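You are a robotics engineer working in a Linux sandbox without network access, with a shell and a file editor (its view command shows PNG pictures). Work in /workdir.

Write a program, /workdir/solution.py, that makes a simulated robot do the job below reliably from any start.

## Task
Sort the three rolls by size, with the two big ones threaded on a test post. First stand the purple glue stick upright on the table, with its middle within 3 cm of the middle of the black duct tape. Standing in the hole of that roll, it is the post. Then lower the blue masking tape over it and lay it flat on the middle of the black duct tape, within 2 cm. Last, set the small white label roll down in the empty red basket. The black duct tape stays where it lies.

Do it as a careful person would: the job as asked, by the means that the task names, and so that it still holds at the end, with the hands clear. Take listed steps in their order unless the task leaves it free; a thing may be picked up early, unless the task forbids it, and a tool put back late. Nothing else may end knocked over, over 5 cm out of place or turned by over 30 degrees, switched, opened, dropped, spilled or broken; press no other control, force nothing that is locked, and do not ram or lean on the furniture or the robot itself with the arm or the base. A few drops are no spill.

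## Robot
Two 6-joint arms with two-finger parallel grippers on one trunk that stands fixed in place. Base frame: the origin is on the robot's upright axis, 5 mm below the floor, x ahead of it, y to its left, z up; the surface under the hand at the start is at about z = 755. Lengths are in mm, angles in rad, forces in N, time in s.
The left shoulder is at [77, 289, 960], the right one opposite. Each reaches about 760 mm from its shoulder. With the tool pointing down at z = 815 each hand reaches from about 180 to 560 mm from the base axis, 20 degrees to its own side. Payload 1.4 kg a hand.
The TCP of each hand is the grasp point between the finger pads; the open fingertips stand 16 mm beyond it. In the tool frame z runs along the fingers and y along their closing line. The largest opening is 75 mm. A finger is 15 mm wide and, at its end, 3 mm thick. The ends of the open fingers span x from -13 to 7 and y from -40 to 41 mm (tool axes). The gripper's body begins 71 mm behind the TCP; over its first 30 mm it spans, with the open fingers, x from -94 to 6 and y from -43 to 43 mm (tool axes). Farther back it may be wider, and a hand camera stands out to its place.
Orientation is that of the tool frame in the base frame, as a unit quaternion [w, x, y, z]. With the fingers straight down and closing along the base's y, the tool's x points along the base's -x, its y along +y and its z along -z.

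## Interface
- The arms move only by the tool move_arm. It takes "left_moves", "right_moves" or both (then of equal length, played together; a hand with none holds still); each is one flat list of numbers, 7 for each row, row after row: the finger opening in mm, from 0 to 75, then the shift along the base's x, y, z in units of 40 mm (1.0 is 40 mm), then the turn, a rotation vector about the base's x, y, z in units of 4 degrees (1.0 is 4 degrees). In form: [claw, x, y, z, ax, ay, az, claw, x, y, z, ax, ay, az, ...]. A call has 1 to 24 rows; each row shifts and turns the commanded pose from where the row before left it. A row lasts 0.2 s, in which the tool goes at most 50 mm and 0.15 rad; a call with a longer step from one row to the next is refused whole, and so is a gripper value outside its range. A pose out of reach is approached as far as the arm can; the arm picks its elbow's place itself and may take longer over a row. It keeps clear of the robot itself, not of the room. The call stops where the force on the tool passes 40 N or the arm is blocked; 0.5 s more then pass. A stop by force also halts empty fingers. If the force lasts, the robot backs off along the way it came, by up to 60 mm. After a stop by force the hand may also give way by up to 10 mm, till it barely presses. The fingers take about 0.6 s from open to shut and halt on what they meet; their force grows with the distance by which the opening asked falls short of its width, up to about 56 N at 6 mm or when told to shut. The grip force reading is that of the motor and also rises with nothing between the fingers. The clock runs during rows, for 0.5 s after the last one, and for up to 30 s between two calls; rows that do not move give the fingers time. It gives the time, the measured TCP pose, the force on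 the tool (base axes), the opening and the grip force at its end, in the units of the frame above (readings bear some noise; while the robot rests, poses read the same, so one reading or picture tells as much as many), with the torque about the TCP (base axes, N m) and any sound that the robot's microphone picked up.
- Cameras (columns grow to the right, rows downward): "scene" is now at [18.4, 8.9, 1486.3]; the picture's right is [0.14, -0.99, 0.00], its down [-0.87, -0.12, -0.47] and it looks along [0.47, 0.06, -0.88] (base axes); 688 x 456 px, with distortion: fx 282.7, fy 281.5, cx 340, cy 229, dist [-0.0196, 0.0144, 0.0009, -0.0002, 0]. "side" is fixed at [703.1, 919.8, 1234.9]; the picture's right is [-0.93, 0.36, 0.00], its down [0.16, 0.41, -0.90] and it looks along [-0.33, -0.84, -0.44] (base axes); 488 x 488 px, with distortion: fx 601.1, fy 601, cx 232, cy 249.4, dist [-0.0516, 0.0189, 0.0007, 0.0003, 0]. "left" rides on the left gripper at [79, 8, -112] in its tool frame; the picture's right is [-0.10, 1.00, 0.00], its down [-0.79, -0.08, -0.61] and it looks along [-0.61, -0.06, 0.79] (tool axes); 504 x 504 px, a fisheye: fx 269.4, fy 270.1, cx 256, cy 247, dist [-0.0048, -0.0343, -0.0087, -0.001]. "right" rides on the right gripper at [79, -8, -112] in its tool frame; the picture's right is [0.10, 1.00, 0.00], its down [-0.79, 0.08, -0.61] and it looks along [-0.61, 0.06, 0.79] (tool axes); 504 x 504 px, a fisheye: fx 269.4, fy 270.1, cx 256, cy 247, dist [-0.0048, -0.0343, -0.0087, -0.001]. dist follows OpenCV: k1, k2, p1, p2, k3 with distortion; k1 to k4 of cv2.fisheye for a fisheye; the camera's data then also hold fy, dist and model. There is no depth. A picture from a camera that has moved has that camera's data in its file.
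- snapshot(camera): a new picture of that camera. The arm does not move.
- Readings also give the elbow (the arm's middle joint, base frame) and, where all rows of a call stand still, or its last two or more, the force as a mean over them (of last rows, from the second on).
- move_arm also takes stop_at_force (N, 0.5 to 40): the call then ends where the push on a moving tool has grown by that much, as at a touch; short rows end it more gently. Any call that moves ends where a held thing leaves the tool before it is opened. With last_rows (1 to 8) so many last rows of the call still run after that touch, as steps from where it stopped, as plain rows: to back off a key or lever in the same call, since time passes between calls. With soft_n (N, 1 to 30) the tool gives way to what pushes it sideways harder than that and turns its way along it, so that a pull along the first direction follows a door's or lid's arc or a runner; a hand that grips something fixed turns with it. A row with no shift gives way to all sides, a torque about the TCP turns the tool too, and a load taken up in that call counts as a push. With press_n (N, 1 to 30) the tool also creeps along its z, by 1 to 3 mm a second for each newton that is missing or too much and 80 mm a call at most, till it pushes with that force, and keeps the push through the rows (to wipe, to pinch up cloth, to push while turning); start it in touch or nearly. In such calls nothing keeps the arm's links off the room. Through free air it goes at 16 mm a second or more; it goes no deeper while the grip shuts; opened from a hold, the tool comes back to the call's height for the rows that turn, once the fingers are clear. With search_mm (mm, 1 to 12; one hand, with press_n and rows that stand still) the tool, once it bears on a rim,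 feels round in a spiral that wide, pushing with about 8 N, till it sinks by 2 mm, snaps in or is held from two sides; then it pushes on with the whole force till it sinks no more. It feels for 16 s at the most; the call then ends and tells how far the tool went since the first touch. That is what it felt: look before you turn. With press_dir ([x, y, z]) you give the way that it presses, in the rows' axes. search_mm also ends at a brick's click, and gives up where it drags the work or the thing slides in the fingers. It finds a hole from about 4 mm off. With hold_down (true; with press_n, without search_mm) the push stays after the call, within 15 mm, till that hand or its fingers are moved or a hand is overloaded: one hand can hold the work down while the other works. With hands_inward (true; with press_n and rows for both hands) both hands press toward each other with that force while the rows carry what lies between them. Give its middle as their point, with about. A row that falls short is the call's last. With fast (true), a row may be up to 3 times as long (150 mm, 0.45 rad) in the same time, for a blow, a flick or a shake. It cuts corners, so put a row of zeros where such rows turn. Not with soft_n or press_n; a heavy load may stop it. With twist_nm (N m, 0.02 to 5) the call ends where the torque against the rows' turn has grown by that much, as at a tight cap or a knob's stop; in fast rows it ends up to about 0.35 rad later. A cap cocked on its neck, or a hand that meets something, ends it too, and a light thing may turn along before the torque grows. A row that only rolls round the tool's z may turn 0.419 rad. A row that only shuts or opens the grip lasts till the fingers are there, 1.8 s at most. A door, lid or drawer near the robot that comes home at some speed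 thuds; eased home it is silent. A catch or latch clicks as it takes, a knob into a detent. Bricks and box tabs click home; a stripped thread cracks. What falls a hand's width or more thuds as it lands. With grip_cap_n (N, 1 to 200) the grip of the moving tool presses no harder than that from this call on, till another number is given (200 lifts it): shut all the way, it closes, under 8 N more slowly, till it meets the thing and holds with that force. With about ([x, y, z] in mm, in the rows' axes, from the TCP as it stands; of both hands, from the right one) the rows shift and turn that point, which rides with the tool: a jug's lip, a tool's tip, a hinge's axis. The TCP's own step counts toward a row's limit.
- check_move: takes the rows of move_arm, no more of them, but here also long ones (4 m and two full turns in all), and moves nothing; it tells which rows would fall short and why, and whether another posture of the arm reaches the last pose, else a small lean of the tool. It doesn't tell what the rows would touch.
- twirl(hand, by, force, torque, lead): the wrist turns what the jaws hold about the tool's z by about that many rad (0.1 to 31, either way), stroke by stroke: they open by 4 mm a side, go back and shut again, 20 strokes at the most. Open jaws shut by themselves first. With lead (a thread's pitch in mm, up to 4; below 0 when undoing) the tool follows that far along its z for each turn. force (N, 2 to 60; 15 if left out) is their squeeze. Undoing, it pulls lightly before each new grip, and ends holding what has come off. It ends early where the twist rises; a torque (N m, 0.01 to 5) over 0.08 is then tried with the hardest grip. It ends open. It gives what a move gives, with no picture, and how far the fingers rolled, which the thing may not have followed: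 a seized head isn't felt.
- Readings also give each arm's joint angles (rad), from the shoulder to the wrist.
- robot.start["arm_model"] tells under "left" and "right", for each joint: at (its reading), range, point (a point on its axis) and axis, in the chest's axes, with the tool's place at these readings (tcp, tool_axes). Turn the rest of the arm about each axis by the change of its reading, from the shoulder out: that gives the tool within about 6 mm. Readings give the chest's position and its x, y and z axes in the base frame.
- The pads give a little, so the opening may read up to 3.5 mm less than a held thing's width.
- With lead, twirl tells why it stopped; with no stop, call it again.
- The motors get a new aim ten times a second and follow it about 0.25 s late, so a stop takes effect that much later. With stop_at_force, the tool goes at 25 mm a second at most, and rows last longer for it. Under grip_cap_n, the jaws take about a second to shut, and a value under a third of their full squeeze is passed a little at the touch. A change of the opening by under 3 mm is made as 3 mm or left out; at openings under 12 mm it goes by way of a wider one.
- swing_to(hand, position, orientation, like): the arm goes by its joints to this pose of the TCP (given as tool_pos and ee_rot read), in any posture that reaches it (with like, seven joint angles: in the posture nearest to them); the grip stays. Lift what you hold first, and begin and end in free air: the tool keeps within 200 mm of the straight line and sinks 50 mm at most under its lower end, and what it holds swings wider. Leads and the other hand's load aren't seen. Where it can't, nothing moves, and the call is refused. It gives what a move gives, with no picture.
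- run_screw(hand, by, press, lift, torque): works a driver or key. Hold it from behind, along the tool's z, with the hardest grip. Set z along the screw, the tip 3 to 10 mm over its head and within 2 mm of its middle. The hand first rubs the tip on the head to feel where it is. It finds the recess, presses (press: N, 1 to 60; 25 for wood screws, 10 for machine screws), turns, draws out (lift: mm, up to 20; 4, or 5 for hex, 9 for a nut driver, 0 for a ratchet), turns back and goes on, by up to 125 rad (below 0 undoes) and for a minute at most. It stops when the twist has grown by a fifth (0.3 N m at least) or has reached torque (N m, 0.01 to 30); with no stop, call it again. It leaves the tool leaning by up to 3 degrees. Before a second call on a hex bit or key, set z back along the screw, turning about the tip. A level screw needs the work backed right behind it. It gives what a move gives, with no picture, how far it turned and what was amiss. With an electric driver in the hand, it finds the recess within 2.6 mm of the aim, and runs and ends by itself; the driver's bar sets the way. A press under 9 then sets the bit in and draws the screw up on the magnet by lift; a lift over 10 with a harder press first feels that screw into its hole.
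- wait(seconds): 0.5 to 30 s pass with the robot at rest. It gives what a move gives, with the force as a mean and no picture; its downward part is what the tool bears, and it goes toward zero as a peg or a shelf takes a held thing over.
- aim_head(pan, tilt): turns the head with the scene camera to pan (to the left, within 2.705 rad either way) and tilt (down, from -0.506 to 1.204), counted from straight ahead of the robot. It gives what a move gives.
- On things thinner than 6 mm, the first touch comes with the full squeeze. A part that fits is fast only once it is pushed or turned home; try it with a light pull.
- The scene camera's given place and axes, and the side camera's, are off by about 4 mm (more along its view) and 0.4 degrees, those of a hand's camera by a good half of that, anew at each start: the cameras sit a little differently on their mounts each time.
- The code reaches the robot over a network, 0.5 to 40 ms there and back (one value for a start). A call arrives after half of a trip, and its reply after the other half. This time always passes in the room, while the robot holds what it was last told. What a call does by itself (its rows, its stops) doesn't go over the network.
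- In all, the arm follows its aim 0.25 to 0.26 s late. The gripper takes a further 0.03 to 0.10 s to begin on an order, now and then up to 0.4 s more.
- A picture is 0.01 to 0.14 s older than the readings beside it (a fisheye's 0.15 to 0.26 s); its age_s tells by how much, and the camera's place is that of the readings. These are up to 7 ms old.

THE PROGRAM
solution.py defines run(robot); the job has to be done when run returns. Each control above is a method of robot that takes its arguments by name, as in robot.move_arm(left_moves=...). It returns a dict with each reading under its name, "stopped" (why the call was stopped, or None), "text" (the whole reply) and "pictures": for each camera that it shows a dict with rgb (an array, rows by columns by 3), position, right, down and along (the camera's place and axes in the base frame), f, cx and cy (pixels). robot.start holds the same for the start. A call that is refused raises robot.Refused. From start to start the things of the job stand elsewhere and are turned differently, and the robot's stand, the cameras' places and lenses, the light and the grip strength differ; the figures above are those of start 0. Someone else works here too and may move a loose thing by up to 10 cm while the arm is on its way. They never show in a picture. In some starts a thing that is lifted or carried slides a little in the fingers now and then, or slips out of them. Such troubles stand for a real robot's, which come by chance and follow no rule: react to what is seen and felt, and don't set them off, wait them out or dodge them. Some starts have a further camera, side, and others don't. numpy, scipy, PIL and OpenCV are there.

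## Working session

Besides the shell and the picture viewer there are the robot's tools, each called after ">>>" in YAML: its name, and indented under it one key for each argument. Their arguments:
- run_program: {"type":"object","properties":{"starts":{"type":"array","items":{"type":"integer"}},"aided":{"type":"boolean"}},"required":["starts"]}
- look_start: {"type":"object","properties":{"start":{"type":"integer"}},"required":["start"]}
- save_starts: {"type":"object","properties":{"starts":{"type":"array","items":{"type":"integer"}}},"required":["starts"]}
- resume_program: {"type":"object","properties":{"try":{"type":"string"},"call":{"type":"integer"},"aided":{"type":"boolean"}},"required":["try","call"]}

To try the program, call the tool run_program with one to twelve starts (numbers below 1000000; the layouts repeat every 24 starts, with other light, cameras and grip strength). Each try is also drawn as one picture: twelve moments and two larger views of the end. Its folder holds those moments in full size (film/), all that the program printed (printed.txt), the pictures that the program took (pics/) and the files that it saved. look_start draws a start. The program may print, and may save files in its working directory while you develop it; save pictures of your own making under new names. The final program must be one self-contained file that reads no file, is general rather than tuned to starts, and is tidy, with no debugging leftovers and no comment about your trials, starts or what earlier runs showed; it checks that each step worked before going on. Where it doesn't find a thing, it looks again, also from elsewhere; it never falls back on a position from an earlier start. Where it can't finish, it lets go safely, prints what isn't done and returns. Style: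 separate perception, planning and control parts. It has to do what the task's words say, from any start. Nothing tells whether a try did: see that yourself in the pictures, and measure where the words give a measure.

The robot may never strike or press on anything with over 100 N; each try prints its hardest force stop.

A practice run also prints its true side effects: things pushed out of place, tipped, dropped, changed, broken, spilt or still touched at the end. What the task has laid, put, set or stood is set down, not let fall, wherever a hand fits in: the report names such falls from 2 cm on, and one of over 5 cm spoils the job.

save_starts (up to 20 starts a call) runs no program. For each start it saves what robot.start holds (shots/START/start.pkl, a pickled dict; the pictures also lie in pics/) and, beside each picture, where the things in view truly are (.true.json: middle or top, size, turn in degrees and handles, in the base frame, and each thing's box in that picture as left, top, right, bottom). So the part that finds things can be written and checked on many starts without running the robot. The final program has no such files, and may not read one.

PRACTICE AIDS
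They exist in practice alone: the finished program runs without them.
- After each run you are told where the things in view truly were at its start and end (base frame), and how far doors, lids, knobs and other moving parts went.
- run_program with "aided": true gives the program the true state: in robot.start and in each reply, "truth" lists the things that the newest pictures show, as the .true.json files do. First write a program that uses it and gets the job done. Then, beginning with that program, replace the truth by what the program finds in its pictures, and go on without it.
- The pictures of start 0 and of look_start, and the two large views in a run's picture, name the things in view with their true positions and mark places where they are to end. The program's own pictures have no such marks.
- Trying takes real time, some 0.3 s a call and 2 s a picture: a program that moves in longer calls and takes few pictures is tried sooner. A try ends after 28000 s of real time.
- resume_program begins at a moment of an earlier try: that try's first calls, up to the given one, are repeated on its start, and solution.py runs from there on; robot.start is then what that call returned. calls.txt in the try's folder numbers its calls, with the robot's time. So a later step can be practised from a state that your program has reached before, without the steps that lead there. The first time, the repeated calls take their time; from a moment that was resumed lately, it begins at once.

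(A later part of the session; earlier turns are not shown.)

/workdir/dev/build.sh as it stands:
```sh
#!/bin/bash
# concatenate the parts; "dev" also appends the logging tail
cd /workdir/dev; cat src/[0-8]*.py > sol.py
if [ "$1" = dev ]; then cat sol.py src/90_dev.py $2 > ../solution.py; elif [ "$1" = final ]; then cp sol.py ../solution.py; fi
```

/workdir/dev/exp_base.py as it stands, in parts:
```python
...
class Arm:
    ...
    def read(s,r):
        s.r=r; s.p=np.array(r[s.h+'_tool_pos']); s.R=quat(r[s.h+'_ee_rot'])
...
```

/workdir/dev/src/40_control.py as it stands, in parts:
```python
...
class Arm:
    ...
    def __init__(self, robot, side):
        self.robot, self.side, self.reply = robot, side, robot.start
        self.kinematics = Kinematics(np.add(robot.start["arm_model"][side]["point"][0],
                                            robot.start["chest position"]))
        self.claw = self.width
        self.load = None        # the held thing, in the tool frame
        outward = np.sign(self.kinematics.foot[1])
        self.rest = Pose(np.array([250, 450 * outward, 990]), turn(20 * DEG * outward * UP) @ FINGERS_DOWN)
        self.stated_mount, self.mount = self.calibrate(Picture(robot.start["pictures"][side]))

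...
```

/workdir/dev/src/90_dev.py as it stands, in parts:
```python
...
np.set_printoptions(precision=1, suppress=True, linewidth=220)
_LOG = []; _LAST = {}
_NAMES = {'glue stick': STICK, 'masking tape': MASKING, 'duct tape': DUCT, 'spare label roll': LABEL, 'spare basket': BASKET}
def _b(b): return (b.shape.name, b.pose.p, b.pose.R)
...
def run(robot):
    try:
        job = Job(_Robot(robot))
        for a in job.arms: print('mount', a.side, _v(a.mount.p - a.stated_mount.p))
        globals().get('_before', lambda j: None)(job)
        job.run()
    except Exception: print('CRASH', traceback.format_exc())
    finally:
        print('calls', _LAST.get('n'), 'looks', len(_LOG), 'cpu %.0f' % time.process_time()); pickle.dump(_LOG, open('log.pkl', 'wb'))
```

```bash
cd /workdir/dev && cat sumr.py logs.py refind.py track.py util.py viz.py; ls /workdir /workdir/*/ | head -60
```

```text
import sys,glob,re
for a in sys.argv[1:]:
    lo,hi=(a.split('-')*2)[:2] if '-' not in a else a.split('-')
    for n in range(int(lo),int(hi)+1):
        for d in glob.glob('/workdir/runs/%03d_*'%n):
            out=[]
            for l in open(d+'/printed.txt'):
                if l.startswith('PICK'): m=re.search(r"'(\w)\w+', Grasp\(pitch=(-?\d+).*'(.*)'",l); out.append('%s%s:%s%s'%(m[1],m[2],m[3].split()[2][:4],'(aside)'*('free' in m[3])))
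                elif l.startswith('GRIP'): out.append('G')
                elif l.startswith('RELEASE'): out.append('R')
                elif l.startswith(('Setback','CRASH','Not done','The job','calls')): out.append('<'+l.strip()[:130]+'>')
                elif 'GONE' in l: out.append('look%s:'%l.split()[1]+re.search(r"GONE \[.*?\]",l)[0])
                elif '!!' in l: out.append(l.strip()[:40])
                elif 'NOFIT' in l: out.append('NOFIT')
                elif 'in hand' in l:
                    m=re.search(r'change ([\d.]+) mm ([\d.]+)',l)
                    if float(m[1])>4 or float(m[2])>5: out.append('slid(%s,%s)'%(m[1],m[2]))
            print(d.split('/')[-1],*out)
from viz import *
import glob,sys
SH={s.name:s for s in THINGS}
def body(t): return Body(SH[t[0]],Pose(t[1],t[2]))
def load(n): return pickle.load(open(glob.glob('/workdir/runs/%03d_*/log.pkl'%int(n))[0],'rb'))
def picture(e):
    p=Picture(e['pic'],close=e['cam']!='scene'); p.eye=Pose(*e['eye'])
    p.sight=cv2.imdecode(e['sight'],-1).astype(float) if 'sight' in e else np.where(np.unpackbits(e['blocked'])[:p.sight.size].reshape(p.sight.shape),150,1e5)
    return p
def world(e):
    w=World(); w.table=e['table']; w.things={SH[t[0]]:body(t) for t in e['before']}; return w
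def crop(p,bodies,centre,mm,out=400,text=''):
    k=max(1,int(np.ceil(out/(mm*p.scale(centre))))); im=draw(p,bodies,k); u=((p.project(centre)+.5)*k).astype(int)
    h=int(mm*p.scale(centre)*k/2); im=cv2.copyMakeBorder(im,h,h,h,h,0); u=u.clip(0,[im.shape[1]-2*h,im.shape[0]-2*h])
    im=cv2.resize(im[u[1]:u[1]+2*h,u[0]:u[0]+2*h],(out,out),interpolation=cv2.INTER_AREA); cv2.putText(im,text,(4,14),0,.45,(255,255,0),1); return im
if __name__=='__main__':
    # logs.py run:look[:thing[:mm]] ...
    ims=[]; C={}
    for a in sys.argv[1:]:
        a=a.split(':'); L=C.setdefault(a[0],None) or load(a[0]); C[a[0]]=L; e=L[int(a[1])]; p=picture(e); B=[body(t) for t in e['fits']+e['held']]
        if len(a)>2:
            c=[t[1] for t in e['fits']+e['held']+e['before'] if t[0].startswith(a[2])][0]
            ims.append(crop(p,B,c,float(a[3]) if len(a)>3 else 170,text=':'.join(a)))
        else: ims.append(draw(p,B,1,text=':'.join(a)))
    sheet(ims,4 if len(ims)>3 and max(i.shape[1] for i in ims)<450 else min(3,len(ims)),'a.png')
from logs import *
import time
def show(run,i,e,verbose=True):
    p=picture(e); w=world(e); t=time.time(); fits,gone=w.find(p,[SH[n] for n in e['wanted']],[body(t) for t in e['held']]); T=true_bodies(e['truth'] or [])
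    print(f'{run}:{i}',e['cam'][:2],' | '.join('%s %s t%.0f q%.0f s%.0f'%(s.name[:2],(f.body.pose.p-(T[s].pose.p if s in T else 0)).round().astype(int),f.body.pose.tilt/DEG,100*f.quality,100*f.share) for s,f in fits.items()),[s.name for s in gone] or '','%.1fs'%(time.time()-t))
if __name__=='__main__':
  for a in sys.argv[1:]:
    a=a.split(':'); L=load(a[0])
    for i in ([int(x) for x in a[1].split(',')] if len(a)>1 else range(len(L))): show(a[0],i,L[i])
from logs import *
ims=[]
for a in sys.argv[1:]:
    a=a.split(':'); e=load(a[0])[int(a[1])]; p=picture(e); w=world(e); sh=[s for s in THINGS if s.name.startswith(a[2])][0]
    F={SH[t[0]]:body(t) for t in e['fits']}; O=[F.get(b.shape,b) for b in w.without(sh)]+[body(t) for t in e['held']]
    g=w.things.get(sh) or F[sh]
    fs=[refit(p,g,O,r) for r in (6,18)]; f=max(fs,key=lambda f:f.quality)
    print(a,[(f.body.pose.p-g.pose.p,round(f.quality,2),round(f.share,2)) for f in fs])
    ims.append(crop(p,[f.body],g.pose.p,float(a[3]) if len(a)>3 else 170,text=':'.join(a)))
sheet(ims,min(4,len(ims)),'a.png')
import json,glob,pickle,numpy as np,cv2
def truth(s):
    T={}
    for f in glob.glob(f'/workdir/shots/{s}/pics/*.true.json'):
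        for t in json.load(open(f))['things']:
            n=t['name']
            if n=='spare basket' and 'top' in t: n='basket floor'
            T[n]=t
    return T
def start(s): return pickle.load(open(f'/workdir/shots/{s}/start.pkl','rb'))
def sheet(ims,cols,path):
    h=max(i.shape[0] for i in ims); w=max(i.shape[1] for i in ims)
    rows=(len(ims)+cols-1)//cols
    S=np.zeros((rows*h,cols*w,3),np.uint8)
    for k,i in enumerate(ims):
        S[k//cols*h:k//cols*h+i.shape[0],k%cols*w:k%cols*w+i.shape[1]]=i
    cv2.imwrite(path,S[...,::-1])
from sol import *
from util import *
np.set_printoptions(precision=1,suppress=True,linewidth=200)
NAMES={'glue stick':STICK,'masking tape':MASKING,'duct tape':DUCT,'spare label roll':LABEL}
def true_bodies(T):
    if isinstance(T,list): T={t['name']:t for t in T if 'centre' in t}
    out={}
    for n,sh in NAMES.items():
        if n not in T: continue
        c=np.array(T[n]['centre']); ax=UP
        if T[n]['tilt']==0: c[2]=(c[2]+sum(T[n]['foot_top_z']))/3
        if sh is STICK:
            if 'glue stick cap' in T and T[n]['tilt']>0: ax=unit(np.array(T['glue stick cap']['centre'])-c)
            c=c+6.5*ax
        out[sh]=Body(sh,Pose.along(c,ax))
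    return out
def draw(pic,bodies,k=2,g=.65,text='',blocked=True):
    im=cv2.resize((255*(pic.rgb.clip(0,255)/255.)**g).astype(np.uint8),None,fx=k,fy=k,interpolation=cv2.INTER_CUBIC)
    if blocked:
        cs,_=cv2.findContours(cv2.resize((pic.sight<5e4).astype(np.uint8),None,fx=k,fy=k,interpolation=0),cv2.RETR_LIST,cv2.CHAIN_APPROX_NONE); cv2.drawContours(im,cs,-1,(255,120,0),1)
    for b in bodies:
        o=b.shape.outline(b.pose.to_local(pic.eye.p),3/pic.scale(b.pose.p))
        for u in pic.project(b.pose.to_base(o.points)):
            u=(u+.5)*k-.5; cv2.circle(im,(int(round(u[0])),int(round(u[1]))),0 if k<3 else 1,(0,255,0),-1)
    cv2.putText(im,text,(5,16),0,.5,(255,255,0),1)
    return im
/workdir:
dev
pics
runs
shots
solution.py
start0

/workdir/dev/:
a.png
b.png
build.sh
c.png
col.py
exp_base.py
fing.py
geo.py
kin.py
logs.py
refind.py
sol.py
src
sumr.py
t1.py
t2.py
t3.py
t4.py
t5.py
t6.py
t7.py
track.py
util.py
viz.py

/workdir/pics/:

/workdir/runs/:
002_start0
003_start0
004_start0
005_start0

/workdir/shots/:
0
1
10
11
12
13
14
15
16
17
18
19
2
3
4
5
6
```

```bash
cd /workdir/dev && python - <<'E'
p='src/90_dev.py'; s=open(p).read()
s=s.replace("_LOG = []; _LAST = {}\n","""_LOG = []; _LAST = {}; _TRACE = []
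import builtins
def print(*a):
    text = ' '.join(str(x) for x in a); _TRACE.append(text)
    if text.startswith(('Setback', 'CRASH', 'Not done', 'The job', 'calls')): builtins.print(text)
""")
s=s.replace("pickle.dump(_LOG, open('log.pkl', 'wb'))","pickle.dump(_LOG, open('log.pkl', 'wb')); open('trace.txt', 'w').write('\\n'.join(_TRACE) + '\\n')")
open(p,'w').write(s)
s=open('sumr.py').read().replace("printed.txt","trace.txt"); open('sumr.py','w').write(s)
E
./build.sh dev && python -c "import ast;ast.parse(open('/workdir/solution.py').read())"
```

```text
(no output)
```

>>> run_program:
  starts: [0,1,2]
  aided: true

```text
start 0: the program ran to its end; ended at 113 s after 105 calls; force stops 0; side effects: label roll is still touched; picture: runs/006_start0/film.png
truly, at the start (base frame, mm): glue stick middle [447.0, -84.0, 797.0], turned -97.0 degrees; sorting table top [500.0, -172.0, 755.0], turned -97.0 degrees; masking tape middle [262.0, -34.0, 768.0], turned 69.0 degrees; duct tape middle [334.0, -188.0, 779.0], turned -97.0 degrees; spare label roll middle [298.0, 167.0, 783.0], turned -117.0 degrees; spare basket top [634.0, 264.0, 759.0], turned -156.0 degrees; glue stick cap middle [447.0, -84.0, 835.0], turned -97.0 degrees; spare basket middle [634.0, 264.0, 815.0], turned -156.0 degrees
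truly, at the end (base frame, mm): glue stick middle [336.0, -188.0, 797.0], turned -111.0 degrees; sorting table top [500.0, -172.0, 755.0], turned -97.0 degrees; masking tape middle [334.0, -192.0, 816.0], turned 8.0 degrees; duct tape middle [334.0, -188.0, 779.0], turned -97.0 degrees; spare label roll middle [260.0, 449.0, 984.0], turned -14.0 degrees; spare basket top [634.0, 264.0, 759.0], turned -156.0 degrees; glue stick cap middle [336.0, -188.0, 835.0], turned -111.0 degrees
Setback: there is no room or reach for the hand.
Setback: there is no room or reach for the hand.
Setback: there is no room or reach for the hand.
Setback: there is no room or reach for the hand.
Setback: there is no room or reach for the hand.
Setback: there is no room or reach for the hand.
Setback: there is no room or reach for the hand.
Setback: there is no room or reach for the hand.
Setback: there is no room or reach for the hand.
Setback: there is no room or reach for the hand.
Setback: there is no room or reach for the hand.
Setback: there is no room or reach for the hand.
Setback: there is no room or reach for the hand.
Setback: there is no room or reach for the hand.
Not done: set the label roll in the basket.
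calls 105 looks 40 cpu 10

start 1: the program ran to its end; ended at 2 s after 17 calls; force stops 0; side effects: none; picture: runs/006_start1/film.png
truly, at the start (base frame, mm): glue stick middle [505.0, -26.0, 799.0], turned -96.0 degrees; sorting table top [555.0, -158.0, 757.0], turned -96.0 degrees; masking tape middle [290.0, -114.0, 770.0], turned 132.0 degrees; duct tape middle [451.0, -129.0, 781.0], turned -96.0 degrees; spare label roll middle [288.0, 279.0, 785.0], turned -136.0 degrees; spare basket top [685.0, 245.0, 761.0], turned 162.0 degrees; glue stick cap middle [505.0, -26.0, 837.0], turned -96.0 degrees; left drawer of the table middle [410.0, 157.0, 662.0], slid to 0.0 (shut 0.0, open 310.0); spare basket middle [685.0, 245.0, 817.0], turned 162.0 degrees
truly, at the end (base frame, mm): glue stick middle [505.0, -26.0, 799.0], turned -96.0 degrees; sorting table top [555.0, -158.0, 757.0], turned -96.0 degrees; masking tape middle [290.0, -114.0, 770.0], turned 132.0 degrees; duct tape middle [451.0, -129.0, 781.0], turned -96.0 degrees; spare label roll middle [288.0, 279.0, 785.0], turned -136.0 degrees; spare basket top [685.0, 245.0, 761.0], turned 162.0 degrees; glue stick cap middle [505.0, -26.0, 837.0], turned -96.0 degrees; left drawer of the table middle [410.0, 157.0, 662.0], slid to 0.0 (shut 0.0, open 310.0); spare basket middle [685.0, 245.0, 817.0], turned 162.0 degrees
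truly, parts that move: left drawer of the table slides from 0 (shut) to 310 (open) mm: 0 at the start, 0 to 0 on the way, 0 at the end
Setback: 75.1 is not a number from 0 to 75.
Setback: 75.1 is not a number from 0 to 75.
Setback: 75.1 is not a number from 0 to 75.
Setback: 75.1 is not a number from 0 to 75.
Setback: 75.1 is not a number from 0 to 75.
Setback: 75.1 is not a number from 0 to 75.
Setback: 75.1 is not a number from 0 to 75.
Setback: 75.1 is not a number from 0 to 75.
Setback: 75.1 is not a number from 0 to 75.
Setback: 75.1 is not a number from 0 to 75.
Setback: 75.1 is not a number from 0 to 75.
Setback: 75.1 is not a number from 0 to 75.
Setback: 75.1 is not a number from 0 to 75.
Setback: 75.1 is not a number from 0 to 75.
Setback: 75.1 is not a number from 0 to 75.
Setback: 75.1 is not a number from 0 to 75.
Not done: stand the glue stick in the duct tape; lay the masking tape over the post; set the label roll in the basket.
calls 1 looks 0 cpu 0

start 2: the program ran to its end; ended at 2 s after 17 calls; force stops 0; side effects: none; picture: runs/006_start2/film.png
truly, at the start (base frame, mm): glue stick middle [539.0, -71.0, 785.0], turned -93.0 degrees; sorting table top [604.0, -29.0, 743.0], turned -93.0 degrees; masking tape middle [311.0, -148.0, 756.0], turned 34.0 degrees; duct tape middle [577.0, -203.0, 767.0], turned -93.0 degrees; spare label roll middle [317.0, 210.0, 771.0], turned -137.0 degrees; spare basket top [709.0, 188.0, 747.0], turned -72.0 degrees; glue stick cap middle [539.0, -71.0, 823.0], turned -93.0 degrees; left drawer of the table middle [446.0, 280.0, 648.0], slid to 0.0 (shut 0.0, open 310.0); right drawer of the table middle [414.0, -319.0, 648.0], slid to 0.0 (shut 0.0, open 310.0); spare basket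 middle [709.0, 188.0, 803.0], turned -72.0 degrees
truly, at the end (base frame, mm): glue stick middle [539.0, -71.0, 785.0], turned -93.0 degrees; sorting table top [604.0, -29.0, 743.0], turned -93.0 degrees; masking tape middle [311.0, -148.0, 756.0], turned 34.0 degrees; duct tape middle [577.0, -203.0, 767.0], turned -93.0 degrees; spare label roll middle [317.0, 210.0, 771.0], turned -137.0 degrees; spare basket top [709.0, 188.0, 747.0], turned -72.0 degrees; glue stick cap middle [539.0, -71.0, 823.0], turned -93.0 degrees; left drawer of the table middle [446.0, 280.0, 648.0], slid to 0.0 (shut 0.0, open 310.0); right drawer of the table middle [414.0, -319.0, 648.0], slid to 0.0 (shut 0.0, open 310.0); spare basket middle [709.0, 188.0, 803.0], turned -72.0 degrees
truly, parts that move: left drawer of the table slides from 0 (shut) to 310 (open) mm: 0 at the start, 0 to 0 on the way, 0 at the end; right drawer of the table slides from 0 (shut) to 310 (open) mm: 0 at the start, 0 to 0 on the way, 0 at the end
Setback: 75.1 is not a number from 0 to 75.
Setback: 75.1 is not a number from 0 to 75.
Setback: 75.1 is not a number from 0 to 75.
Setback: 75.1 is not a number from 0 to 75.
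Setback: 75.1 is not a number from 0 to 75.
Setback: 75.1 is not a number from 0 to 75.
Setback: 75.1 is not a number from 0 to 75.
Setback: 75.1 is not a number from 0 to 75.
Setback: 75.1 is not a number from 0 to 75.
Setback: 75.1 is not a number from 0 to 75.
Setback: 75.1 is not a number from 0 to 75.
Setback: 75.1 is not a number from 0 to 75.
Setback: 75.1 is not a number from 0 to 75.
Setback: 75.1 is not a number from 0 to 75.
Setback: 75.1 is not a number from 0 to 75.
Setback: 75.1 is not a number from 0 to 75.
Not done: stand the glue stick in the duct tape; lay the masking tape over the post; set the label roll in the basket.
calls 1 looks 0 cpu 0
```

```bash
cd /workdir/dev && sed -i 's/        self.claw = self.width$/        self.claw = min(self.width, 75.0)/' src/40_control.py && python sumr.py 6 | cut -c1-400 | head -1; sed -n '1,260p' ../runs/006_start0/trace.txt | cut -c1-200
```

```text
006_start2 <Setback: 75.1 is not a number from 0 to 75.> <Setback: 75.1 is not a number from 0 to 75.> <Setback: 75.1 is not a number from 0 to 75.> <Setback: 75.1 is not a number from 0 to 75.> <Setback: 75.1 is not a number from 0 to 75.> <Setback: 75.1 is not a number from 0 to 75.> <Setback: 75.1 is not a number from 0 to 75.> <Setback: 75.1 is not a number from 0 to 75.> <Setback: 75.1 is not
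mount left [-2.3 1.1 0.4]
mount right [-4.8 1.2 4.3]
    l survey     call 2 to [250.0 450.0 990.0] by [-69.6 349.9 22.4] err [2.1 -1.0 -1.7] [-0.1 0.3 -0.2] F [-0.2, -1.4, -1.1] w 75.0 lean [0.0 0.0]
    r survey     call 3 to [250.0 -450.0 990.0] by [-52.0 -307.9 22.2] err [1.1 -0.3 -0.7] [0.2 0.3 -0.0] F [6.3, -0.9, 1.7] w 75.0 lean [0.0 0.0]
  look 0 call 4 scene table 755.0 0.7s  
      basket [635.2 269.6 811.5] ax [-0.3 -0.1] q0.89 s1.00  
      maskin [263.8 -31.2 769.4] ax [-0.1 -0.0] q0.98 s1.00  ('true', [262.0, -34.0, 768.0], 0)
      label  [299.1 170.8 783.1] ax [-0.1 -0.1] q0.95 s1.00  ('true', [298.0, 167.0, 783.0], 0)
      glue s [450.1 -79.8 803.5] ax [0.0 -0.0] q0.75 s1.00  ('true', [447.0, -84.0, 797.0], 0)
      duct t [337.3 -184.4 779.4] ax [-0.1 0.0] q1.00 s1.00  ('true', [334.0, -188.0, 779.0], 0)
PICK ('right', Grasp(pitch=10, level=70, wall=0, cost=0.08333333333333333, pad=(-3.0, 0.0, 4.0)), 'stand the glue stick in the duct tape')
    r line_up    call 5 to [447.0 -81.6 903.5] by [195.9 368.7 -85.8] err [-4.4 0.6 4.4] [0.4 -0.4 0.1] F [-6.8, -3.4, -1.4] w 60.0 lean [0.0 0.0]
    r settle     call 6 to [447.0 -81.6 903.5] by [4.4 -0.6 -4.4] err [0.0 1.4 -1.3] [0.1 -0.2 0.0] F [4.5, 2.2, 0.4] w 60.0 lean [0.0 0.0]
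  look 1 call 7 right table 755.0 0.3s  
      label  [304.5 189.1 790.7] ax [3.2 -3.5] q0.89 s0.65  ('true', [298.0, 167.0, 783.0], 0)
      glue s [443.0 -82.1 805.5] ax [0.9 -2.1] q0.87 s1.00  ('true', [447.0, -84.0, 797.0], 0)
      duct t [325.2 -178.9 779.4] ax [-0.1 -0.4] q1.00 s0.20  ('true', [334.0, -188.0, 779.0], 0)
    r settle     call 8 to [443.6 -88.6 881.1] by [-3.4 -8.4 -21.1] err [2.2 -0.5 1.1] [-0.5 -0.1 -0.4] F [4.7, 4.1, 1.5] w 60.0 lean [-3.5 -0.6]
    r settle     call 9 to [444.3 -88.7 881.4] by [-1.5 0.4 -0.8] err [0.4 -0.2 -0.9] [-0.4 0.1 0.0] F [3.6, 1.7, 1.5] w 60.0 lean [-3.5 -0.6]
  look 2 call 10 right table 753.7 0.3s  
      glue s [446.1 -86.8 804.6] ax [-0.9 0.5] q0.91 s1.00  ('true', [447.0, -84.0, 797.0], 0)
      duct t [328.0 -183.8 780.1] ax [-0.1 -0.1] q1.00 s0.29  ('true', [334.0, -188.0, 779.0], 0)
    r settle     call 11 to [442.6 -88.4 829.5] by [-2.1 0.5 -51.0] err [2.3 -0.3 5.3] [0.7 -0.7 0.0] F [-3.0, -0.8, 2.4] w 60.0 lean [-3.2 -0.4]
    r settle     call 12 to [443.3 -88.5 831.1] by [-1.6 0.2 -3.7] err [-2.7 -1.2 -4.5] [-0.2 0.8 0.2] F [-4.8, -2.5, 0.5] w 60.0 lean [-3.2 -0.4]
  look 3 call 13 right table 756.1 0.3s  
      glue s [444.1 -85.8 802.4] ax [-0.7 0.9] q0.81 s1.00  ('true', [447.0, -84.0, 797.0], 0)
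      duct t [325.7 -183.0 779.1] ax [0.3 -0.1] q1.00 s0.22  ('true', [334.0, -188.0, 779.0], 0)
GRIP right
    r new        call 15 to [442.0 -89.4 865.0] by [0.0 0.0 38.5] err [-3.6 -1.1 -12.9] [-0.9 1.4 0.0] F [0.2, -0.6, -2.0] w 24.4 lean [-2.9 -0.4]
   in hand [0.7 0.0 18.2] [-8.1 -0.4 -56.7] change 6.5 mm 1.8 deg
  look 4 call 16 right table 753.9 0.0s  
      duct t [327.3 -182.4 781.1] ax [-0.0 -0.1] q1.00 s0.36  ('true', [334.0, -188.0, 779.0], 0)
      glue s [440.2 -89.6 834.1] ax [0.8 -0.9] q0.60 s0.99 held ('true', [443.0, -87.0, 822.0], 2)
PLACE ('right', 'stand the glue stick in the duct tape', 24.4, 20.8)
    r line_up    call 17 to [325.5 -182.7 899.8] by [-112.9 -92.2 47.7] err [2.4 3.6 8.2] [0.3 -1.2 0.5] F [6.1, 3.0, 0.6] w 24.4 lean [-2.9 -0.3]
    r settle     call 18 to [325.5 -182.7 899.8] by [-2.4 -3.6 -8.2] err [1.6 -1.3 3.3] [0.3 -0.7 -0.4] F [2.1, 1.3, 1.5] w 24.4 lean [-2.9 -0.3]
   in hand [0.7 0.1 18.3] [-8.3 -0.7 -56.7] change 0.1 mm 0.4 deg
  look 5 call 19 right table 756.6 0.1s  
      maskin [269.4 -32.2 766.0] ax [0.2 0.3] q0.99 s1.00  ('true', [262.0, -34.0, 768.0], 0)
      duct t [332.3 -189.3 778.4] ax [-0.0 0.7] q0.99 s0.87  ('true', [334.0, -188.0, 779.0], 0)
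      glue s [329.1 -183.0 884.8] ax [-0.4 -0.7] q0.63 s0.99 held ('true', [332.0, -182.0, 875.0], 1)
    r settle     call 20 to [330.5 -188.8 833.0] by [3.4 -4.8 -70.1] err [-0.7 0.2 1.4] [0.5 -0.1 -0.1] F [0.0, 1.3, 1.6] w 24.4 lean [-2.5 -0.6]
   in hand [0.9 0.0 17.9] [-8.0 -0.5 -56.7] change 0.4 mm 0.4 deg
  look 6 call 21 right table 754.4 0.1s  
      maskin [270.0 -31.0 767.0] ax [0.1 -0.0] q0.98 s0.93  ('true', [262.0, -34.0, 768.0], 0)
      duct t [333.0 -188.1 778.7] ax [-0.1 0.2] q0.95 s0.77  ('true', [334.0, -188.0, 779.0], 0)
      glue s [331.6 -188.3 816.7] ax [-0.5 -0.3] q0.57 s0.99 held ('true', [335.0, -187.0, 806.0], 1)
    r touch_down call 22 to [330.8 -188.4 831.9] by [1.0 0.2 -2.5] err [-0.3 -0.6 -0.3] [-0.0 0.1 -0.0] F [-1.0, 0.7, 3.0] w 24.4 lean [-2.5 -0.6]
    r touch_down call 23 to [331.0 -188.6 829.1] by [0.5 0.4 -2.5] err [-0.3 -0.0 -0.9] [-0.0 0.1 0.1] F [-0.6, -0.2, 1.0] w 24.4 lean [-2.5 -0.6]
    r touch_down call 24 to [331.1 -188.4 825.7] by [0.4 0.2 -2.5] err [-0.0 0.6 0.0] [-0.2 -0.1 -0.0] F [-1.2, -1.8, 1.6] w 24.4 lean [-2.5 -0.6]
    r touch_down call 25 to [331.3 -188.1 823.2] by [0.2 -0.3 -2.5] err [0.4 -0.4 2.3] [-0.0 0.0 -0.0] F [-1.6, -0.4, 4.0] w 24.4 lean [-2.5 -0.6]
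    r touch_down call 26 to [331.5 -188.4 823.0] by [-0.2 0.1 -2.5] err [0.2 -0.0 2.4] [0.0 -0.0 0.0] F [-1.6, -0.5, 4.8] w 24.4 lean [-2.5 -0.6]
    r touch_down call 27 to [331.5 -188.4 822.9] by [-0.2 0.0 -2.5] err [0.1 0.4 2.4] [0.0 -0.0 0.0] F [-2.2, -0.3, 6.0] w 24.4 lean [-2.5 -0.6]
    r touch_down call 28 to [331.5 -188.2 822.8] by [-0.1 -0.2 -2.5] err [0.1 0.3 2.5] [0.0 -0.0 0.0] F [-0.4, 0.3, 7.8] w 24.4 lean [-2.5 -0.6]
RELEASE right
    r place      call 30 to [333.4 -187.7 893.0] by [0.0 0.0 75.0] err [-4.7 -1.9 -8.7] [-0.5 0.9 -0.2] F [1.1, 0.4, -1.4] w 48.3 lean [-2.5 -0.6]
  look 7 call 31 right table 754.7 0.1s  
      maskin [269.8 -30.7 768.5] ax [0.0 -0.1] q0.99 s1.00  ('true', [262.0, -34.0, 768.0], 0)
      glue s [333.9 -188.0 807.6] ax [-1.1 -0.2] q0.85 s1.00  ('true', [336.0, -188.0, 797.0], 0)
      duct t [333.1 -187.7 780.2] ax [-0.1 0.3] q0.98 s0.91  ('true', [334.0, -188.0, 779.0], 0)
    r survey     call 32 to [250.0 -450.0 990.0] by [-78.7 -260.4 105.7] err [2.0 1.6 2.7] [-0.0 1.3 -0.2] F [2.0, -0.4, -1.9] w 48.3 lean [-2.4 -0.5]
  look 8 call 33 scene table 756.4 0.1s  
      basket [634.7 269.3 812.3] ax [-0.3 -0.1] q0.89 s1.00  
      maskin [263.7 -31.2 769.6] ax [-0.1 -0.0] q0.99 s1.00  ('true', [262.0, -34.0, 768.0], 0)
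      label  [302.1 172.8 775.5] ax [-0.1 -0.1] q0.94 s1.00  ('true', [298.0, 167.0, 783.0], 0)
      glue s [338.7 -182.9 807.6] ax [0.0 -0.0] q0.73 s1.00  ('true', [336.0, -188.0, 797.0], 0)
      duct t [337.0 -184.2 780.1] ax [-0.1 0.1] q1.00 s0.96  ('true', [334.0, -188.0, 779.0], 0)
PICK ('right', Grasp(pitch=10, level=18.5, wall=-1, cost=0.125, pad=(-3.0, 0.0, 4.0)), 'lay the masking tape over the post')
    r line_up    call 34 to [302.6 -57.9 854.0] by [50.6 390.5 -138.7] err [1.1 -1.0 4.8] [1.4 -1.1 0.2] F [0.1, -1.0, 3.0] w 45.3 lean [-2.4 -0.5]
    r settle     call 35 to [302.6 -57.9 854.0] by [-1.1 1.0 -4.8] err [-2.1 -3.3 -3.7] [-0.2 0.5 -0.0] F [-1.4, -1.7, 1.2] w 45.3 lean [-2.4 -0.5]
  look 9 call 36 right table 756.4 0.3s  
      maskin [258.9 -32.3 768.4] ax [0.5 -0.2] q0.98 s0.95  ('true', [262.0, -34.0, 768.0], 0)
      glue s [322.0 -186.7 811.9] ax [-1.1 0.8] q0.86 s0.41  ('true', [336.0, -188.0, 797.0], 0)
      duct t [322.7 -189.1 778.9] ax [0.4 0.0] q1.00 s0.48  ('true', [334.0, -188.0, 779.0], 0)
    r settle     call 37 to [298.2 -59.1 807.7] by [-2.3 2.1 -42.6] err [4.6 4.1 5.0] [0.2 -0.2 0.1] F [0.3, 0.1, 1.4] w 45.3 lean [-2.6 -0.7]
    r settle     call 38 to [299.6 -57.9 809.2] by [-3.2 -2.9 -3.5] err [-1.0 -1.1 -1.9] [-0.0 0.1 0.1] F [1.8, -0.9, 0.9] w 45.3 lean [-2.6 -0.7]
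  look 10 call 39 right table 755.6 0.1s  UNSEEN ['glue stick']
      maskin [258.7 -32.7 768.5] ax [0.1 -0.3] q0.98 s0.89  ('true', [262.0, -34.0, 768.0], 0)
      duct t [322.2 -189.6 779.5] ax [0.1 0.1] q1.00 s0.43  ('true', [334.0, -188.0, 779.0], 0)
    r settle     call 40 to [297.6 -59.5 777.8] by [-1.0 -0.5 -29.5] err [-0.4 1.6 0.3] [0.1 -0.2 0.1] F [0.4, -1.5, 1.3] w 45.3 lean [-2.8 -0.6]
  look 11 call 41 right table 755.9 0.2s  UNSEEN ['glue stick']
      maskin [258.9 -32.3 767.9] ax [-0.0 -0.2] q0.97 s0.84  ('true', [262.0, -34.0, 768.0], 0)
      duct t [322.5 -189.2 779.5] ax [-0.1 0.3] q0.96 s0.40  ('true', [334.0, -188.0, 779.0], 0)
GRIP right
    r new        call 43 to [297.1 -57.8 816.6] by [0.0 0.0 38.5] err [-5.1 -4.6 -11.7] [-1.5 1.4 -0.1] F [0.2, -0.6, -4.1] w 18.9 lean [-2.8 -0.5]
   in hand [-1.5 45.9 10.1] [-10.0 -0.3 -56.4] change 0.5 mm 0.2 deg
  look 12 call 44 right table 755.5 0.1s  UNSEEN ['glue stick']
      duct t [322.3 -189.9 782.2] ax [-0.0 0.3] q1.00 s0.45  ('true', [334.0, -188.0, 779.0], 0)
      maskin [253.7 -37.0 795.6] ax [1.6 1.2] q0.98 s0.84 held ('true', [257.0, -39.0, 794.0], 2)
PLACE ('right', 'lay the masking tape over the post', 18.9, 55.8)
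    r line_up    call 45 to [319.1 -239.5 905.3] by [27.1 -177.1 100.4] err [4.4 2.7 11.6] [0.0 -2.9 0.6] F [-0.6, -0.4, 1.6] w 18.9 lean [-2.7 -0.6]
    r settle     call 46 to [319.1 -239.5 905.3] by [-4.4 -2.7 -11.6] err [0.4 -0.5 -1.6] [-0.5 -0.2 -0.3] F [-0.4, 1.1, 0.9] w 18.9 lean [-2.7 -0.6]
   in hand [-2.0 46.0 10.1] [-9.9 -0.3 -56.4] change 0.5 mm 0.1 deg
  look 13 call 47 right table 757.9 0.1s  
      glue s [332.4 -192.3 810.5] ax [0.4 0.4] q0.82 s0.33  ('true', [336.0, -188.0, 797.0], 0)
      duct t [336.5 -189.3 779.3] ax [0.2 0.4] q0.94 s0.55  ('true', [334.0, -188.0, 779.0], 0)
      maskin [323.4 -194.5 894.0] ax [-0.3 0.4] q0.98 s0.84 held ('true', [321.0, -194.0, 894.0], 0)
    r settle     call 48 to [327.9 -239.6 902.9] by [8.4 0.4 -0.8] err [-3.7 -1.3 -2.7] [-0.3 0.5 -0.3] F [-6.9, 0.7, -1.9] w 18.9 lean [-2.6 -0.8]
   in hand [-2.0 46.0 10.1] [-9.8 -0.4 -56.4] change 0.1 mm 0.0 deg
  look 14 call 49 right table 755.6 0.1s  
      glue s [334.7 -191.3 810.8] ax [0.3 0.7] q0.77 s0.35  ('true', [336.0, -188.0, 797.0], 0)
      duct t [338.3 -188.1 780.2] ax [-0.0 0.2] q0.95 s0.55  ('true', [334.0, -188.0, 779.0], 0)
      maskin [328.0 -195.0 890.1] ax [0.5 0.2] q0.97 s0.84 held ('true', [326.0, -195.0, 890.0], 1)
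    r settle     call 50 to [329.6 -238.7 838.7] by [5.4 2.2 -61.5] err [2.5 1.2 2.9] [0.1 -0.3 -0.2] F [-0.1, -0.7, 2.9] w 18.6 lean [-2.5 -0.8]
    r settle     call 51 to [330.4 -238.3 839.6] by [-1.7 -0.8 -2.0] err [-1.0 -0.4 -0.9] [0.1 0.2 -0.1] F [-0.2, -0.5, 0.8] w 18.6 lean [-2.5 -0.8]
   in hand [-2.2 46.1 10.2] [-9.9 -0.4 -56.4] change 0.2 mm 0.1 deg
  look 15 call 52 right table 756.5 0.0s  UNSEEN ['duct tape']
      glue s [338.1 -185.9 804.4] ax [-2.8 -2.1] q0.81 s0.81  ('true', [336.0, -188.0, 797.0], 0)
      maskin [333.4 -192.8 828.9] ax [0.2 -0.1] q0.99 s0.81 held ('true', [332.0, -194.0, 829.0], 0)
    r touch_down call 53 to [330.2 -237.5 836.2] by [0.8 1.2 -2.5] err [-0.2 -0.9 1.0] [0.0 -0.1 0.0] F [-1.9, -0.5, 0.5] w 18.6 lean [-2.6 -0.5]
    r touch_down call 54 to [330.4 -237.4 834.7] by [0.4 1.0 -2.5] err [0.8 -0.3 -0.2] [-0.0 -0.1 0.1] F [0.0, -0.7, 1.3] w 18.6 lean [-2.6 -0.5]
    r touch_down call 55 to [330.9 -237.1 832.0] by [-0.3 0.6 -2.5] err [0.3 -0.5 0.4] [0.0 0.1 -0.0] F [-0.9, -1.9, 1.1] w 18.6 lean [-2.6 -0.5]
    r touch_down call 56 to [330.9 -237.1 829.9] by [-0.3 0.5 -2.5] err [0.6 -0.5 -0.4] [-0.0 0.0 -0.0] F [0.8, -1.5, 1.8] w 18.6 lean [-2.6 -0.5]
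    r touch_down call 57 to [331.0 -237.1 827.0] by [-0.5 0.5 -2.5] err [-0.4 -0.1 -0.5] [-0.1 0.1 -0.0] F [-1.7, -0.9, -0.2] w 18.6 lean [-2.6 -0.5]
    r touch_down call 58 to [330.7 -236.9 824.0] by [0.1 0.3 -2.5] err [0.0 0.9 1.9] [0.1 -0.2 0.1] F [0.5, -1.1, 1.4] w 18.6 lean [-2.6 -0.5]
    r touch_down call 59 to [330.7 -236.4 823.4] by [0.0 -0.4 -2.5] err [0.4 0.4 2.2] [-0.0 -0.1 0.0] F [-1.2, 0.2, 3.1] w 18.6 lean [-2.6 -0.5]
RELEASE right
    r place      call 61 to [331.3 -235.6 898.2] by [0.0 0.0 75.0] err [-3.8 -0.8 -7.9] [-0.1 1.0 -0.0] F [-0.5, -1.0, -4.0] w 30.6 lean [-2.6 -0.5]
  look 16 call 62 right table 755.7 0.1s  UNSEEN ['duct tape']
      maskin [335.7 -191.0 816.3] ax [-0.0 0.2] q0.98 s0.92  ('true', [334.0, -192.0, 816.0], 0)
      glue s [337.5 -187.0 805.5] ax [-0.8 0.1] q0.77 s1.00  ('true', [336.0, -188.0, 797.0], 0)
    r survey     call 63 to [250.0 -450.0 990.0] by [-77.5 -213.6 99.7] err [3.2 2.8 1.3] [0.3 1.2 -0.6] F [0.3, 0.7, -2.1] w 30.6 lean [-2.4 -0.5]
  look 17 call 64 scene table 757.0 0.1s  UNSEEN ['duct tape']
      basket [634.6 269.3 812.3] ax [-0.3 -0.1] q0.89 s1.00  
      maskin [336.6 -188.5 816.9] ax [-0.1 0.0] q0.98 s1.00  ('true', [334.0, -192.0, 816.0], 0)
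      label  [301.7 172.6 776.3] ax [-0.1 -0.1] q0.98 s1.00  ('true', [298.0, 167.0, 783.0], 0)
      glue s [339.3 -183.2 805.6] ax [-0.0 0.0] q0.70 s0.99  ('true', [336.0, -188.0, 797.0], 0)
PICK ('left', Grasp(pitch=36, level=34, wall=0, cost=0.21, pad=(-3.0, 0.0, 4.0)), 'set the label roll in the basket')
    l line_up    call 65 to [301.7 177.4 858.8] by [49.6 -271.6 -129.5] err [-0.6 3.8 1.5] [0.3 0.8 0.9] F [3.9, 0.5, -0.6] w 75.0 lean [0.0 0.0]
    l settle     call 66 to [301.7 177.4 858.8] by [0.6 -3.8 -1.5] err [-0.5 -0.9 0.6] [0.0 -0.2 -0.4] F [5.0, 1.5, 0.0] w 75.0 lean [0.0 0.0]
  look 18 call 67 left table 757.0 0.1s  
      basket [629.5 266.7 811.9] ax [0.3 -0.1] q1.00 s0.26  ('true', [634.0, 264.0, 815.0], 0)
      label  [297.0 166.9 782.1] ax [0.1 -0.5] q0.86 s1.00  ('true', [298.0, 167.0, 783.0], 0)
    l settle     call 68 to [297.2 171.1 837.1] by [-4.0 -5.4 -22.3] err [2.1 -3.1 1.7] [-1.0 -0.9 -0.6] F [-0.1, 0.8, 1.6] w 75.0 lean [-0.4 -0.3]
    l settle     call 69 to [297.8 170.1 837.6] by [-1.5 2.1 -1.2] err [-2.3 0.9 -1.9] [0.1 0.2 -0.2] F [-2.1, 1.1, 0.9] w 75.0 lean [-0.4 -0.3]
    l settle     call 70 to [296.7 171.0 835.7] by [1.2 0.0 0.0] err [-0.5 0.5 -0.2] [0.4 0.2 0.2] F [-1.5, 2.7, 0.6] w 75.0 lean [-0.4 -0.3]
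  look 19 call 71 left table 754.1 0.1s  
      basket [627.8 265.0 813.9] ax [0.1 0.6] q0.91 s0.25  ('true', [634.0, 264.0, 815.0], 0)
      label  [297.2 167.1 782.5] ax [0.2 -0.2] q0.84 s1.00  ('true', [298.0, 167.0, 783.0], 0)
    l settle     call 72 to [297.3 171.7 790.0] by [1.1 0.2 -45.5] err [2.2 -0.3 2.8] [0.0 -0.2 0.3] F [-0.7, -0.2, 1.3] w 75.0 lean [-0.5 -0.5]
  look 20 call 73 left table 754.6 0.4s  
      basket [625.5 264.3 814.5] ax [-0.2 0.4] q0.88 s0.21  ('true', [634.0, 264.0, 815.0], 0)
      label  [295.5 164.1 781.9] ax [0.4 0.5] q0.61 s1.00  ('true', [298.0, 167.0, 783.0], 0)
    l settle     call 74 to [295.5 168.9 789.3] by [-4.0 -2.5 -3.5] err [-0.1 1.6 -0.9] [0.1 -0.1 -0.0] F [0.1, 1.5, 1.8] w 75.0 lean [-0.5 -0.5]
  look 21 call 75 left table 753.9 0.4s  
      basket [621.3 263.7 815.5] ax [-0.0 0.6] q0.80 s0.18  ('true', [634.0, 264.0, 815.0], 0)
      label  [296.0 167.0 784.7] ax [0.3 -3.8] q0.67 s1.00  ('true', [298.0, 167.0, 783.0], 0)
GRIP left
    l new        call 77 to [295.6 170.4 826.6] by [0.0 0.0 38.5] err [-7.2 0.6 -7.1] [0.4 1.6 -0.5] F [0.4, 0.5, -4.2] w 67.4 lean [-0.5 -0.5]
   in hand [0.3 -0.0 5.7] [-34.0 0.2 -46.1] change 1.5 mm 0.4 deg
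  look 22 call 78 left table 756.7 0.0s  
      basket [626.4 265.9 815.4] ax [-0.1 -0.1] q0.89 s0.16  ('true', [634.0, 264.0, 815.0], 0)
      label  [288.1 167.9 815.0] ax [1.8 -0.7] q0.76 s1.00 held ('true', [289.0, 167.0, 815.0], 2)
PLACE ('left', 'set the label roll in the basket', 67.4, 32.5)
    l line_up    call 79 to [601.3 190.7 939.2] by [312.9 19.7 119.7] err [-0.9 -2.3 3.4] [0.4 -0.1 -0.4] F [2.4, -0.3, -1.0] w 67.4 lean [-0.5 -0.5]
    l settle     call 80 to [601.3 190.7 939.2] by [0.9 2.3 -3.4] err [1.1 -1.2 2.1] [0.3 -0.3 0.1] F [1.2, -0.1, 0.7] w 67.4 lean [-0.5 -0.5]
   in hand [1.9 -0.1 8.2] [-37.8 -1.4 -43.1] change 2.9 mm 5.1 deg
  look 23 call 81 left table 756.7 0.0s  
      basket [637.5 280.9 821.2] ax [-0.3 0.0] q0.77 s0.29  ('true', [634.0, 264.0, 815.0], 0)
      label  [604.6 187.1 933.6] ax [2.0 -4.6] q0.57 s1.00 held ('true', [604.0, 186.0, 935.0], 0)
    l settle     call 82 to [619.0 192.2 947.5] by [16.6 2.7 6.2] err [0.7 1.4 -4.1] [0.4 0.5 0.3] F [0.8, -0.1, 0.1] w 67.4 lean [-0.5 -0.5]
   in hand [12.5 1.7 14.7] [-49.4 -8.6 -27.7] change 12.6 mm 20.6 deg
  look 24 call 83 left table 756.7 0.1s  
      basket [639.9 280.4 821.2] ax [-0.3 0.2] q0.87 s0.26  ('true', [634.0, 264.0, 815.0], 0)
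      label  [620.4 194.2 923.9] ax [8.7 -18.7] q0.54 s1.00 held ('true', [621.0, 190.0, 937.0], 5)
    l line_up    call 84 to [619.6 194.3 958.4] by [-0.1 0.7 15.0] err [-0.0 0.4 -13.9] [0.1 1.7 0.6] F [7.6, 0.0, -1.0] w 67.4 lean [-0.5 -0.5]
    l settle     call 85 to [619.6 194.3 958.4] by [0.0 -0.4 13.9] err [1.1 -0.0 -0.5] [-0.1 -0.1 0.3] F [7.2, -0.1, 0.0] w 67.4 lean [-0.5 -0.5]
  look 25 call 86 left table 756.7 0.1s  
      basket [639.3 286.1 823.4] ax [-0.7 -0.2] q0.94 s0.36  ('true', [634.0, 264.0, 815.0], 0)
      label  [624.7 188.3 939.3] ax [-0.1 0.3] NOFIT held ('true', [623.0, 190.0, 953.0], 26)
    l settle     call 87 to [620.0 199.8 830.6] by [-0.7 5.5 -127.3] err [-1.0 -0.2 17.8] [-0.4 -1.2 0.1] F [1.4, 0.2, 1.0] w 67.4 lean [-0.5 -0.5]
    l settle     call 88 to [619.7 199.7 836.0] by [0.7 0.1 -12.4] err [-3.9 0.5 -6.8] [-0.2 0.5 -0.2] F [-4.7, -0.1, 1.2] w 67.4 lean [-0.5 -0.5]
    l settle     call 89 to [618.7 199.9 829.2] by [2.9 -0.3 0.0] err [1.4 0.3 3.2] [-0.2 -0.0 -0.0] F [-4.4, -0.8, 0.0] w 67.4 lean [-0.5 -0.5]
   in hand [12.3 0.5 16.2] [-54.6 -10.3 -14.0] change 1.9 mm 14.8 deg
  look 26 call 90 left table 756.7 0.1s  
      basket [645.3 261.2 823.2] ax [-1.7 -1.1] q0.74 s0.18  ('true', [634.0, 264.0, 815.0], 0)
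      label  [624.3 192.7 813.5] ax [8.7 -11.4] q0.61 s1.00 held ('true', [623.0, 196.0, 828.0], 26)
Setback: there is no room or reach for the hand.
    l survey     call 92 to [250.0 450.0 990.0] by [-370.1 249.8 157.6] err [8.9 -1.3 1.3] [0.2 -1.5 -1.8] F [3.2, 1.5, 0.0] w 67.4 lean [-0.5 -0.5]
  look 27 call 93 scene table 756.7 0.2s  UNSEEN ['duct tape', 'label roll']
      basket [635.0 269.5 811.9] ax [-0.3 -0.1] q0.89 s1.00  
      maskin [336.4 -188.4 817.0] ax [-0.1 0.0] q0.96 s1.00  ('true', [334.0, -192.0, 816.0], 0)
      glue s [339.6 -183.3 805.1] ax [-0.0 -0.0] q0.69 s1.00  ('true', [336.0, -188.0, 797.0], 0)
      label  [247.5 445.4 974.8] ax [54.7 7.2] q0.61 s1.00 held ('true', [260.0, 449.0, 984.0], 34)
PLACE ('left', 'set the label roll on a free place', 67.4, 32.6)
Setback: there is no room or reach for the hand.
  look 28 call 94 scene table 756.7 0.1s  UNSEEN ['duct tape', 'label roll']
      basket [635.0 269.4 811.9] ax [-0.3 -0.1] q0.89 s1.00  
      maskin [336.4 -188.3 817.4] ax [-0.1 0.0] q0.98 s1.00  ('true', [334.0, -192.0, 816.0], 0)
      glue s [339.7 -183.2 805.1] ax [-0.0 -0.0] q0.69 s1.00  ('true', [336.0, -188.0, 797.0], 0)
      label  [247.5 445.4 974.8] ax [54.7 7.2] q0.61 s1.00 held ('true', [260.0, 449.0, 984.0], 34)
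PLACE ('left', 'set the label roll on a free place', 67.4, 32.6)
Setback: there is no room or reach for the hand.
  look 29 call 95 scene table 756.7 0.1s  UNSEEN ['duct tape', 'label roll']
      basket [634.9 269.4 811.9] ax [-0.3 -0.1] q0.89 s1.00  
      maskin [336.1 -188.2 817.7] ax [-0.1 0.0] q0.97 s1.00  ('true', [334.0, -192.0, 816.0], 0)
      glue s [339.8 -183.2 805.0] ax [-0.0 -0.0] q0.69 s1.00  ('true', [336.0, -188.0, 797.0], 0)
      label  [247.5 445.4 974.8] ax [54.7 7.2] q0.61 s1.00 held ('true', [260.0, 449.0, 984.0], 34)
PLACE ('left', 'set the label roll on a free place', 67.4, 32.6)
Setback: there is no room or reach for the hand.
  look 30 call 96 scene table 756.7 0.1s  UNSEEN ['duct tape', 'label roll']
      basket [634.9 269.4 811.9] ax [-0.3 -0.1] q0.89 s1.00  
      maskin [336.0 -188.0 818.1] ax [-0.1 0.0] q0.99 s1.00  ('true', [334.0, -192.0, 816.0], 0)
      glue s [339.4 -183.1 805.0] ax [-0.0 -0.0] q0.67 s0.99  ('true', [336.0, -188.0, 797.0], 0)
      label  [247.5 445.4 974.8] ax [54.7 7.2] q0.61 s1.00 held ('true', [260.0, 449.0, 984.0], 34)
PLACE ('left', 'set the label roll on a free place', 67.4, 32.6)
Setback: there is no room or reach for the hand.
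  look 31 call 97 scene table 756.7 0.1s  UNSEEN ['duct tape', 'label roll']
      basket [635.0 269.4 811.9] ax [-0.4 -0.1] q0.89 s1.00  
      maskin [335.9 -187.9 818.3] ax [-0.1 0.0] q0.99 s1.00  ('true', [334.0, -192.0, 816.0], 0)
      glue s [339.5 -183.2 804.9] ax [-0.0 -0.0] q0.68 s0.99  ('true', [336.0, -188.0, 797.0], 0)
      label  [247.5 445.4 974.8] ax [54.7 7.2] q0.61 s1.00 held ('true', [260.0, 449.0, 984.0], 34)
PLACE ('left', 'set the label roll on a free place', 67.4, 32.6)
Setback: there is no room or reach for the hand.
  look 32 call 98 scene table 756.7 0.1s  UNSEEN ['duct tape', 'label roll']
      basket [635.0 269.4 811.9] ax [-0.3 -0.1] q0.89 s1.00  
      maskin [335.7 -187.9 818.6] ax [-0.1 0.0] q0.99 s1.00  ('true', [334.0, -192.0, 816.0], 0)
      glue s [339.7 -183.3 804.8] ax [-0.0 -0.0] q0.69 s1.00  ('true', [336.0, -188.0, 797.0], 0)
      label  [247.5 445.4 974.8] ax [54.7 7.2] q0.61 s1.00 held ('true', [260.0, 449.0, 984.0], 34)
PLACE ('left', 'set the label roll on a free place', 67.4, 32.6)
Setback: there is no room or reach for the hand.
  look 33 call 99 scene table 756.7 0.1s  UNSEEN ['duct tape', 'label roll']
      basket [634.9 269.4 811.9] ax [-0.3 -0.1] q0.89 s1.00  
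      maskin [335.6 -187.9 818.8] ax [-0.1 0.0] q0.99 s1.00  ('true', [334.0, -192.0, 816.0], 0)
      glue s [339.8 -183.1 804.8] ax [-0.0 -0.0] q0.69 s1.00  ('true', [336.0, -188.0, 797.0], 0)
      label  [247.5 445.4 974.8] ax [54.7 7.2] q0.61 s1.00 held ('true', [260.0, 449.0, 984.0], 34)
PLACE ('left', 'set the label roll on a free place', 67.4, 32.6)
Setback: there is no room or reach for the hand.
  look 34 call 100 scene table 756.7 0.1s  UNSEEN ['duct tape', 'label roll']
      basket [635.0 269.4 811.8] ax [-0.4 -0.1] q0.89 s1.00  
      maskin [335.5 -187.8 819.1] ax [-0.1 0.0] q0.99 s1.00  ('true', [334.0, -192.0, 816.0], 0)
      glue s [339.7 -183.1 804.7] ax [-0.0 -0.0] q0.69 s1.00  ('true', [336.0, -188.0, 797.0], 0)
      label  [247.5 445.4 974.8] ax [54.7 7.2] q0.61 s1.00 held ('true', [260.0, 449.0, 984.0], 34)
PLACE ('left', 'set the label roll on a free place', 67.4, 32.6)
Setback: there is no room or reach for the hand.
  look 35 call 101 scene table 756.7 0.1s  UNSEEN ['duct tape', 'label roll']
      basket [635.0 269.4 811.9] ax [-0.4 -0.1] q0.89 s1.00  
      maskin [335.4 -187.7 819.3] ax [-0.1 0.0] q0.99 s1.00  ('true', [334.0, -192.0, 816.0], 0)
      glue s [339.7 -183.3 804.7] ax [-0.0 0.0] q0.68 s1.00  ('true', [336.0, -188.0, 797.0], 0)
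      label  [247.5 445.4 974.8] ax [54.7 7.2] q0.61 s1.00 held ('true', [260.0, 449.0, 984.0], 34)
PLACE ('left', 'set the label roll on a free place', 67.4, 32.6)
Setback: there is no room or reach for the hand.
  look 36 call 102 scene table 756.7 0.1s  UNSEEN ['duct tape', 'label roll']
      basket [635.0 269.5 811.9] ax [-0.3 -0.1] q0.89 s1.00  
      maskin [335.3 -187.7 819.5] ax [-0.1 0.0] q0.99 s1.00  ('true', [334.0, -192.0, 816.0], 0)
      glue s [339.9 -183.3 804.6] ax [-0.0 -0.0] q0.69 s1.00  ('true', [336.0, -188.0, 797.0], 0)
      label  [247.5 445.4 974.8] ax [54.7 7.2] q0.61 s1.00 held ('true', [260.0, 449.0, 984.0], 34)
PLACE ('left', 'set the label roll on a free place', 67.4, 32.6)
Setback: there is no room or reach for the hand.
  look 37 call 103 scene table 756.7 0.1s  UNSEEN ['duct tape', 'label roll']
      basket [634.8 269.4 811.9] ax [-0.4 -0.1] q0.89 s1.00  
      maskin [335.4 -187.5 819.6] ax [-0.1 0.0] q0.99 s1.00  ('true', [334.0, -192.0, 816.0], 0)
      glue s [340.0 -183.4 804.6] ax [-0.0 -0.0] q0.69 s1.00  ('true', [336.0, -188.0, 797.0], 0)
      label  [247.5 445.4 974.8] ax [54.7 7.2] q0.61 s1.00 held ('true', [260.0, 449.0, 984.0], 34)
PLACE ('left', 'set the label roll on a free place', 67.4, 32.6)
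Setback: there is no room or reach for the hand.
  look 38 call 104 scene table 756.7 0.1s  UNSEEN ['duct tape', 'label roll']
      basket [635.0 269.5 811.8] ax [-0.4 -0.1] q0.90 s1.00  
      maskin [335.3 -187.6 819.8] ax [-0.1 0.0] q0.99 s1.00  ('true', [334.0, -192.0, 816.0], 0)
      glue s [339.8 -183.4 804.5] ax [-0.0 0.0] q0.69 s1.00  ('true', [336.0, -188.0, 797.0], 0)
```

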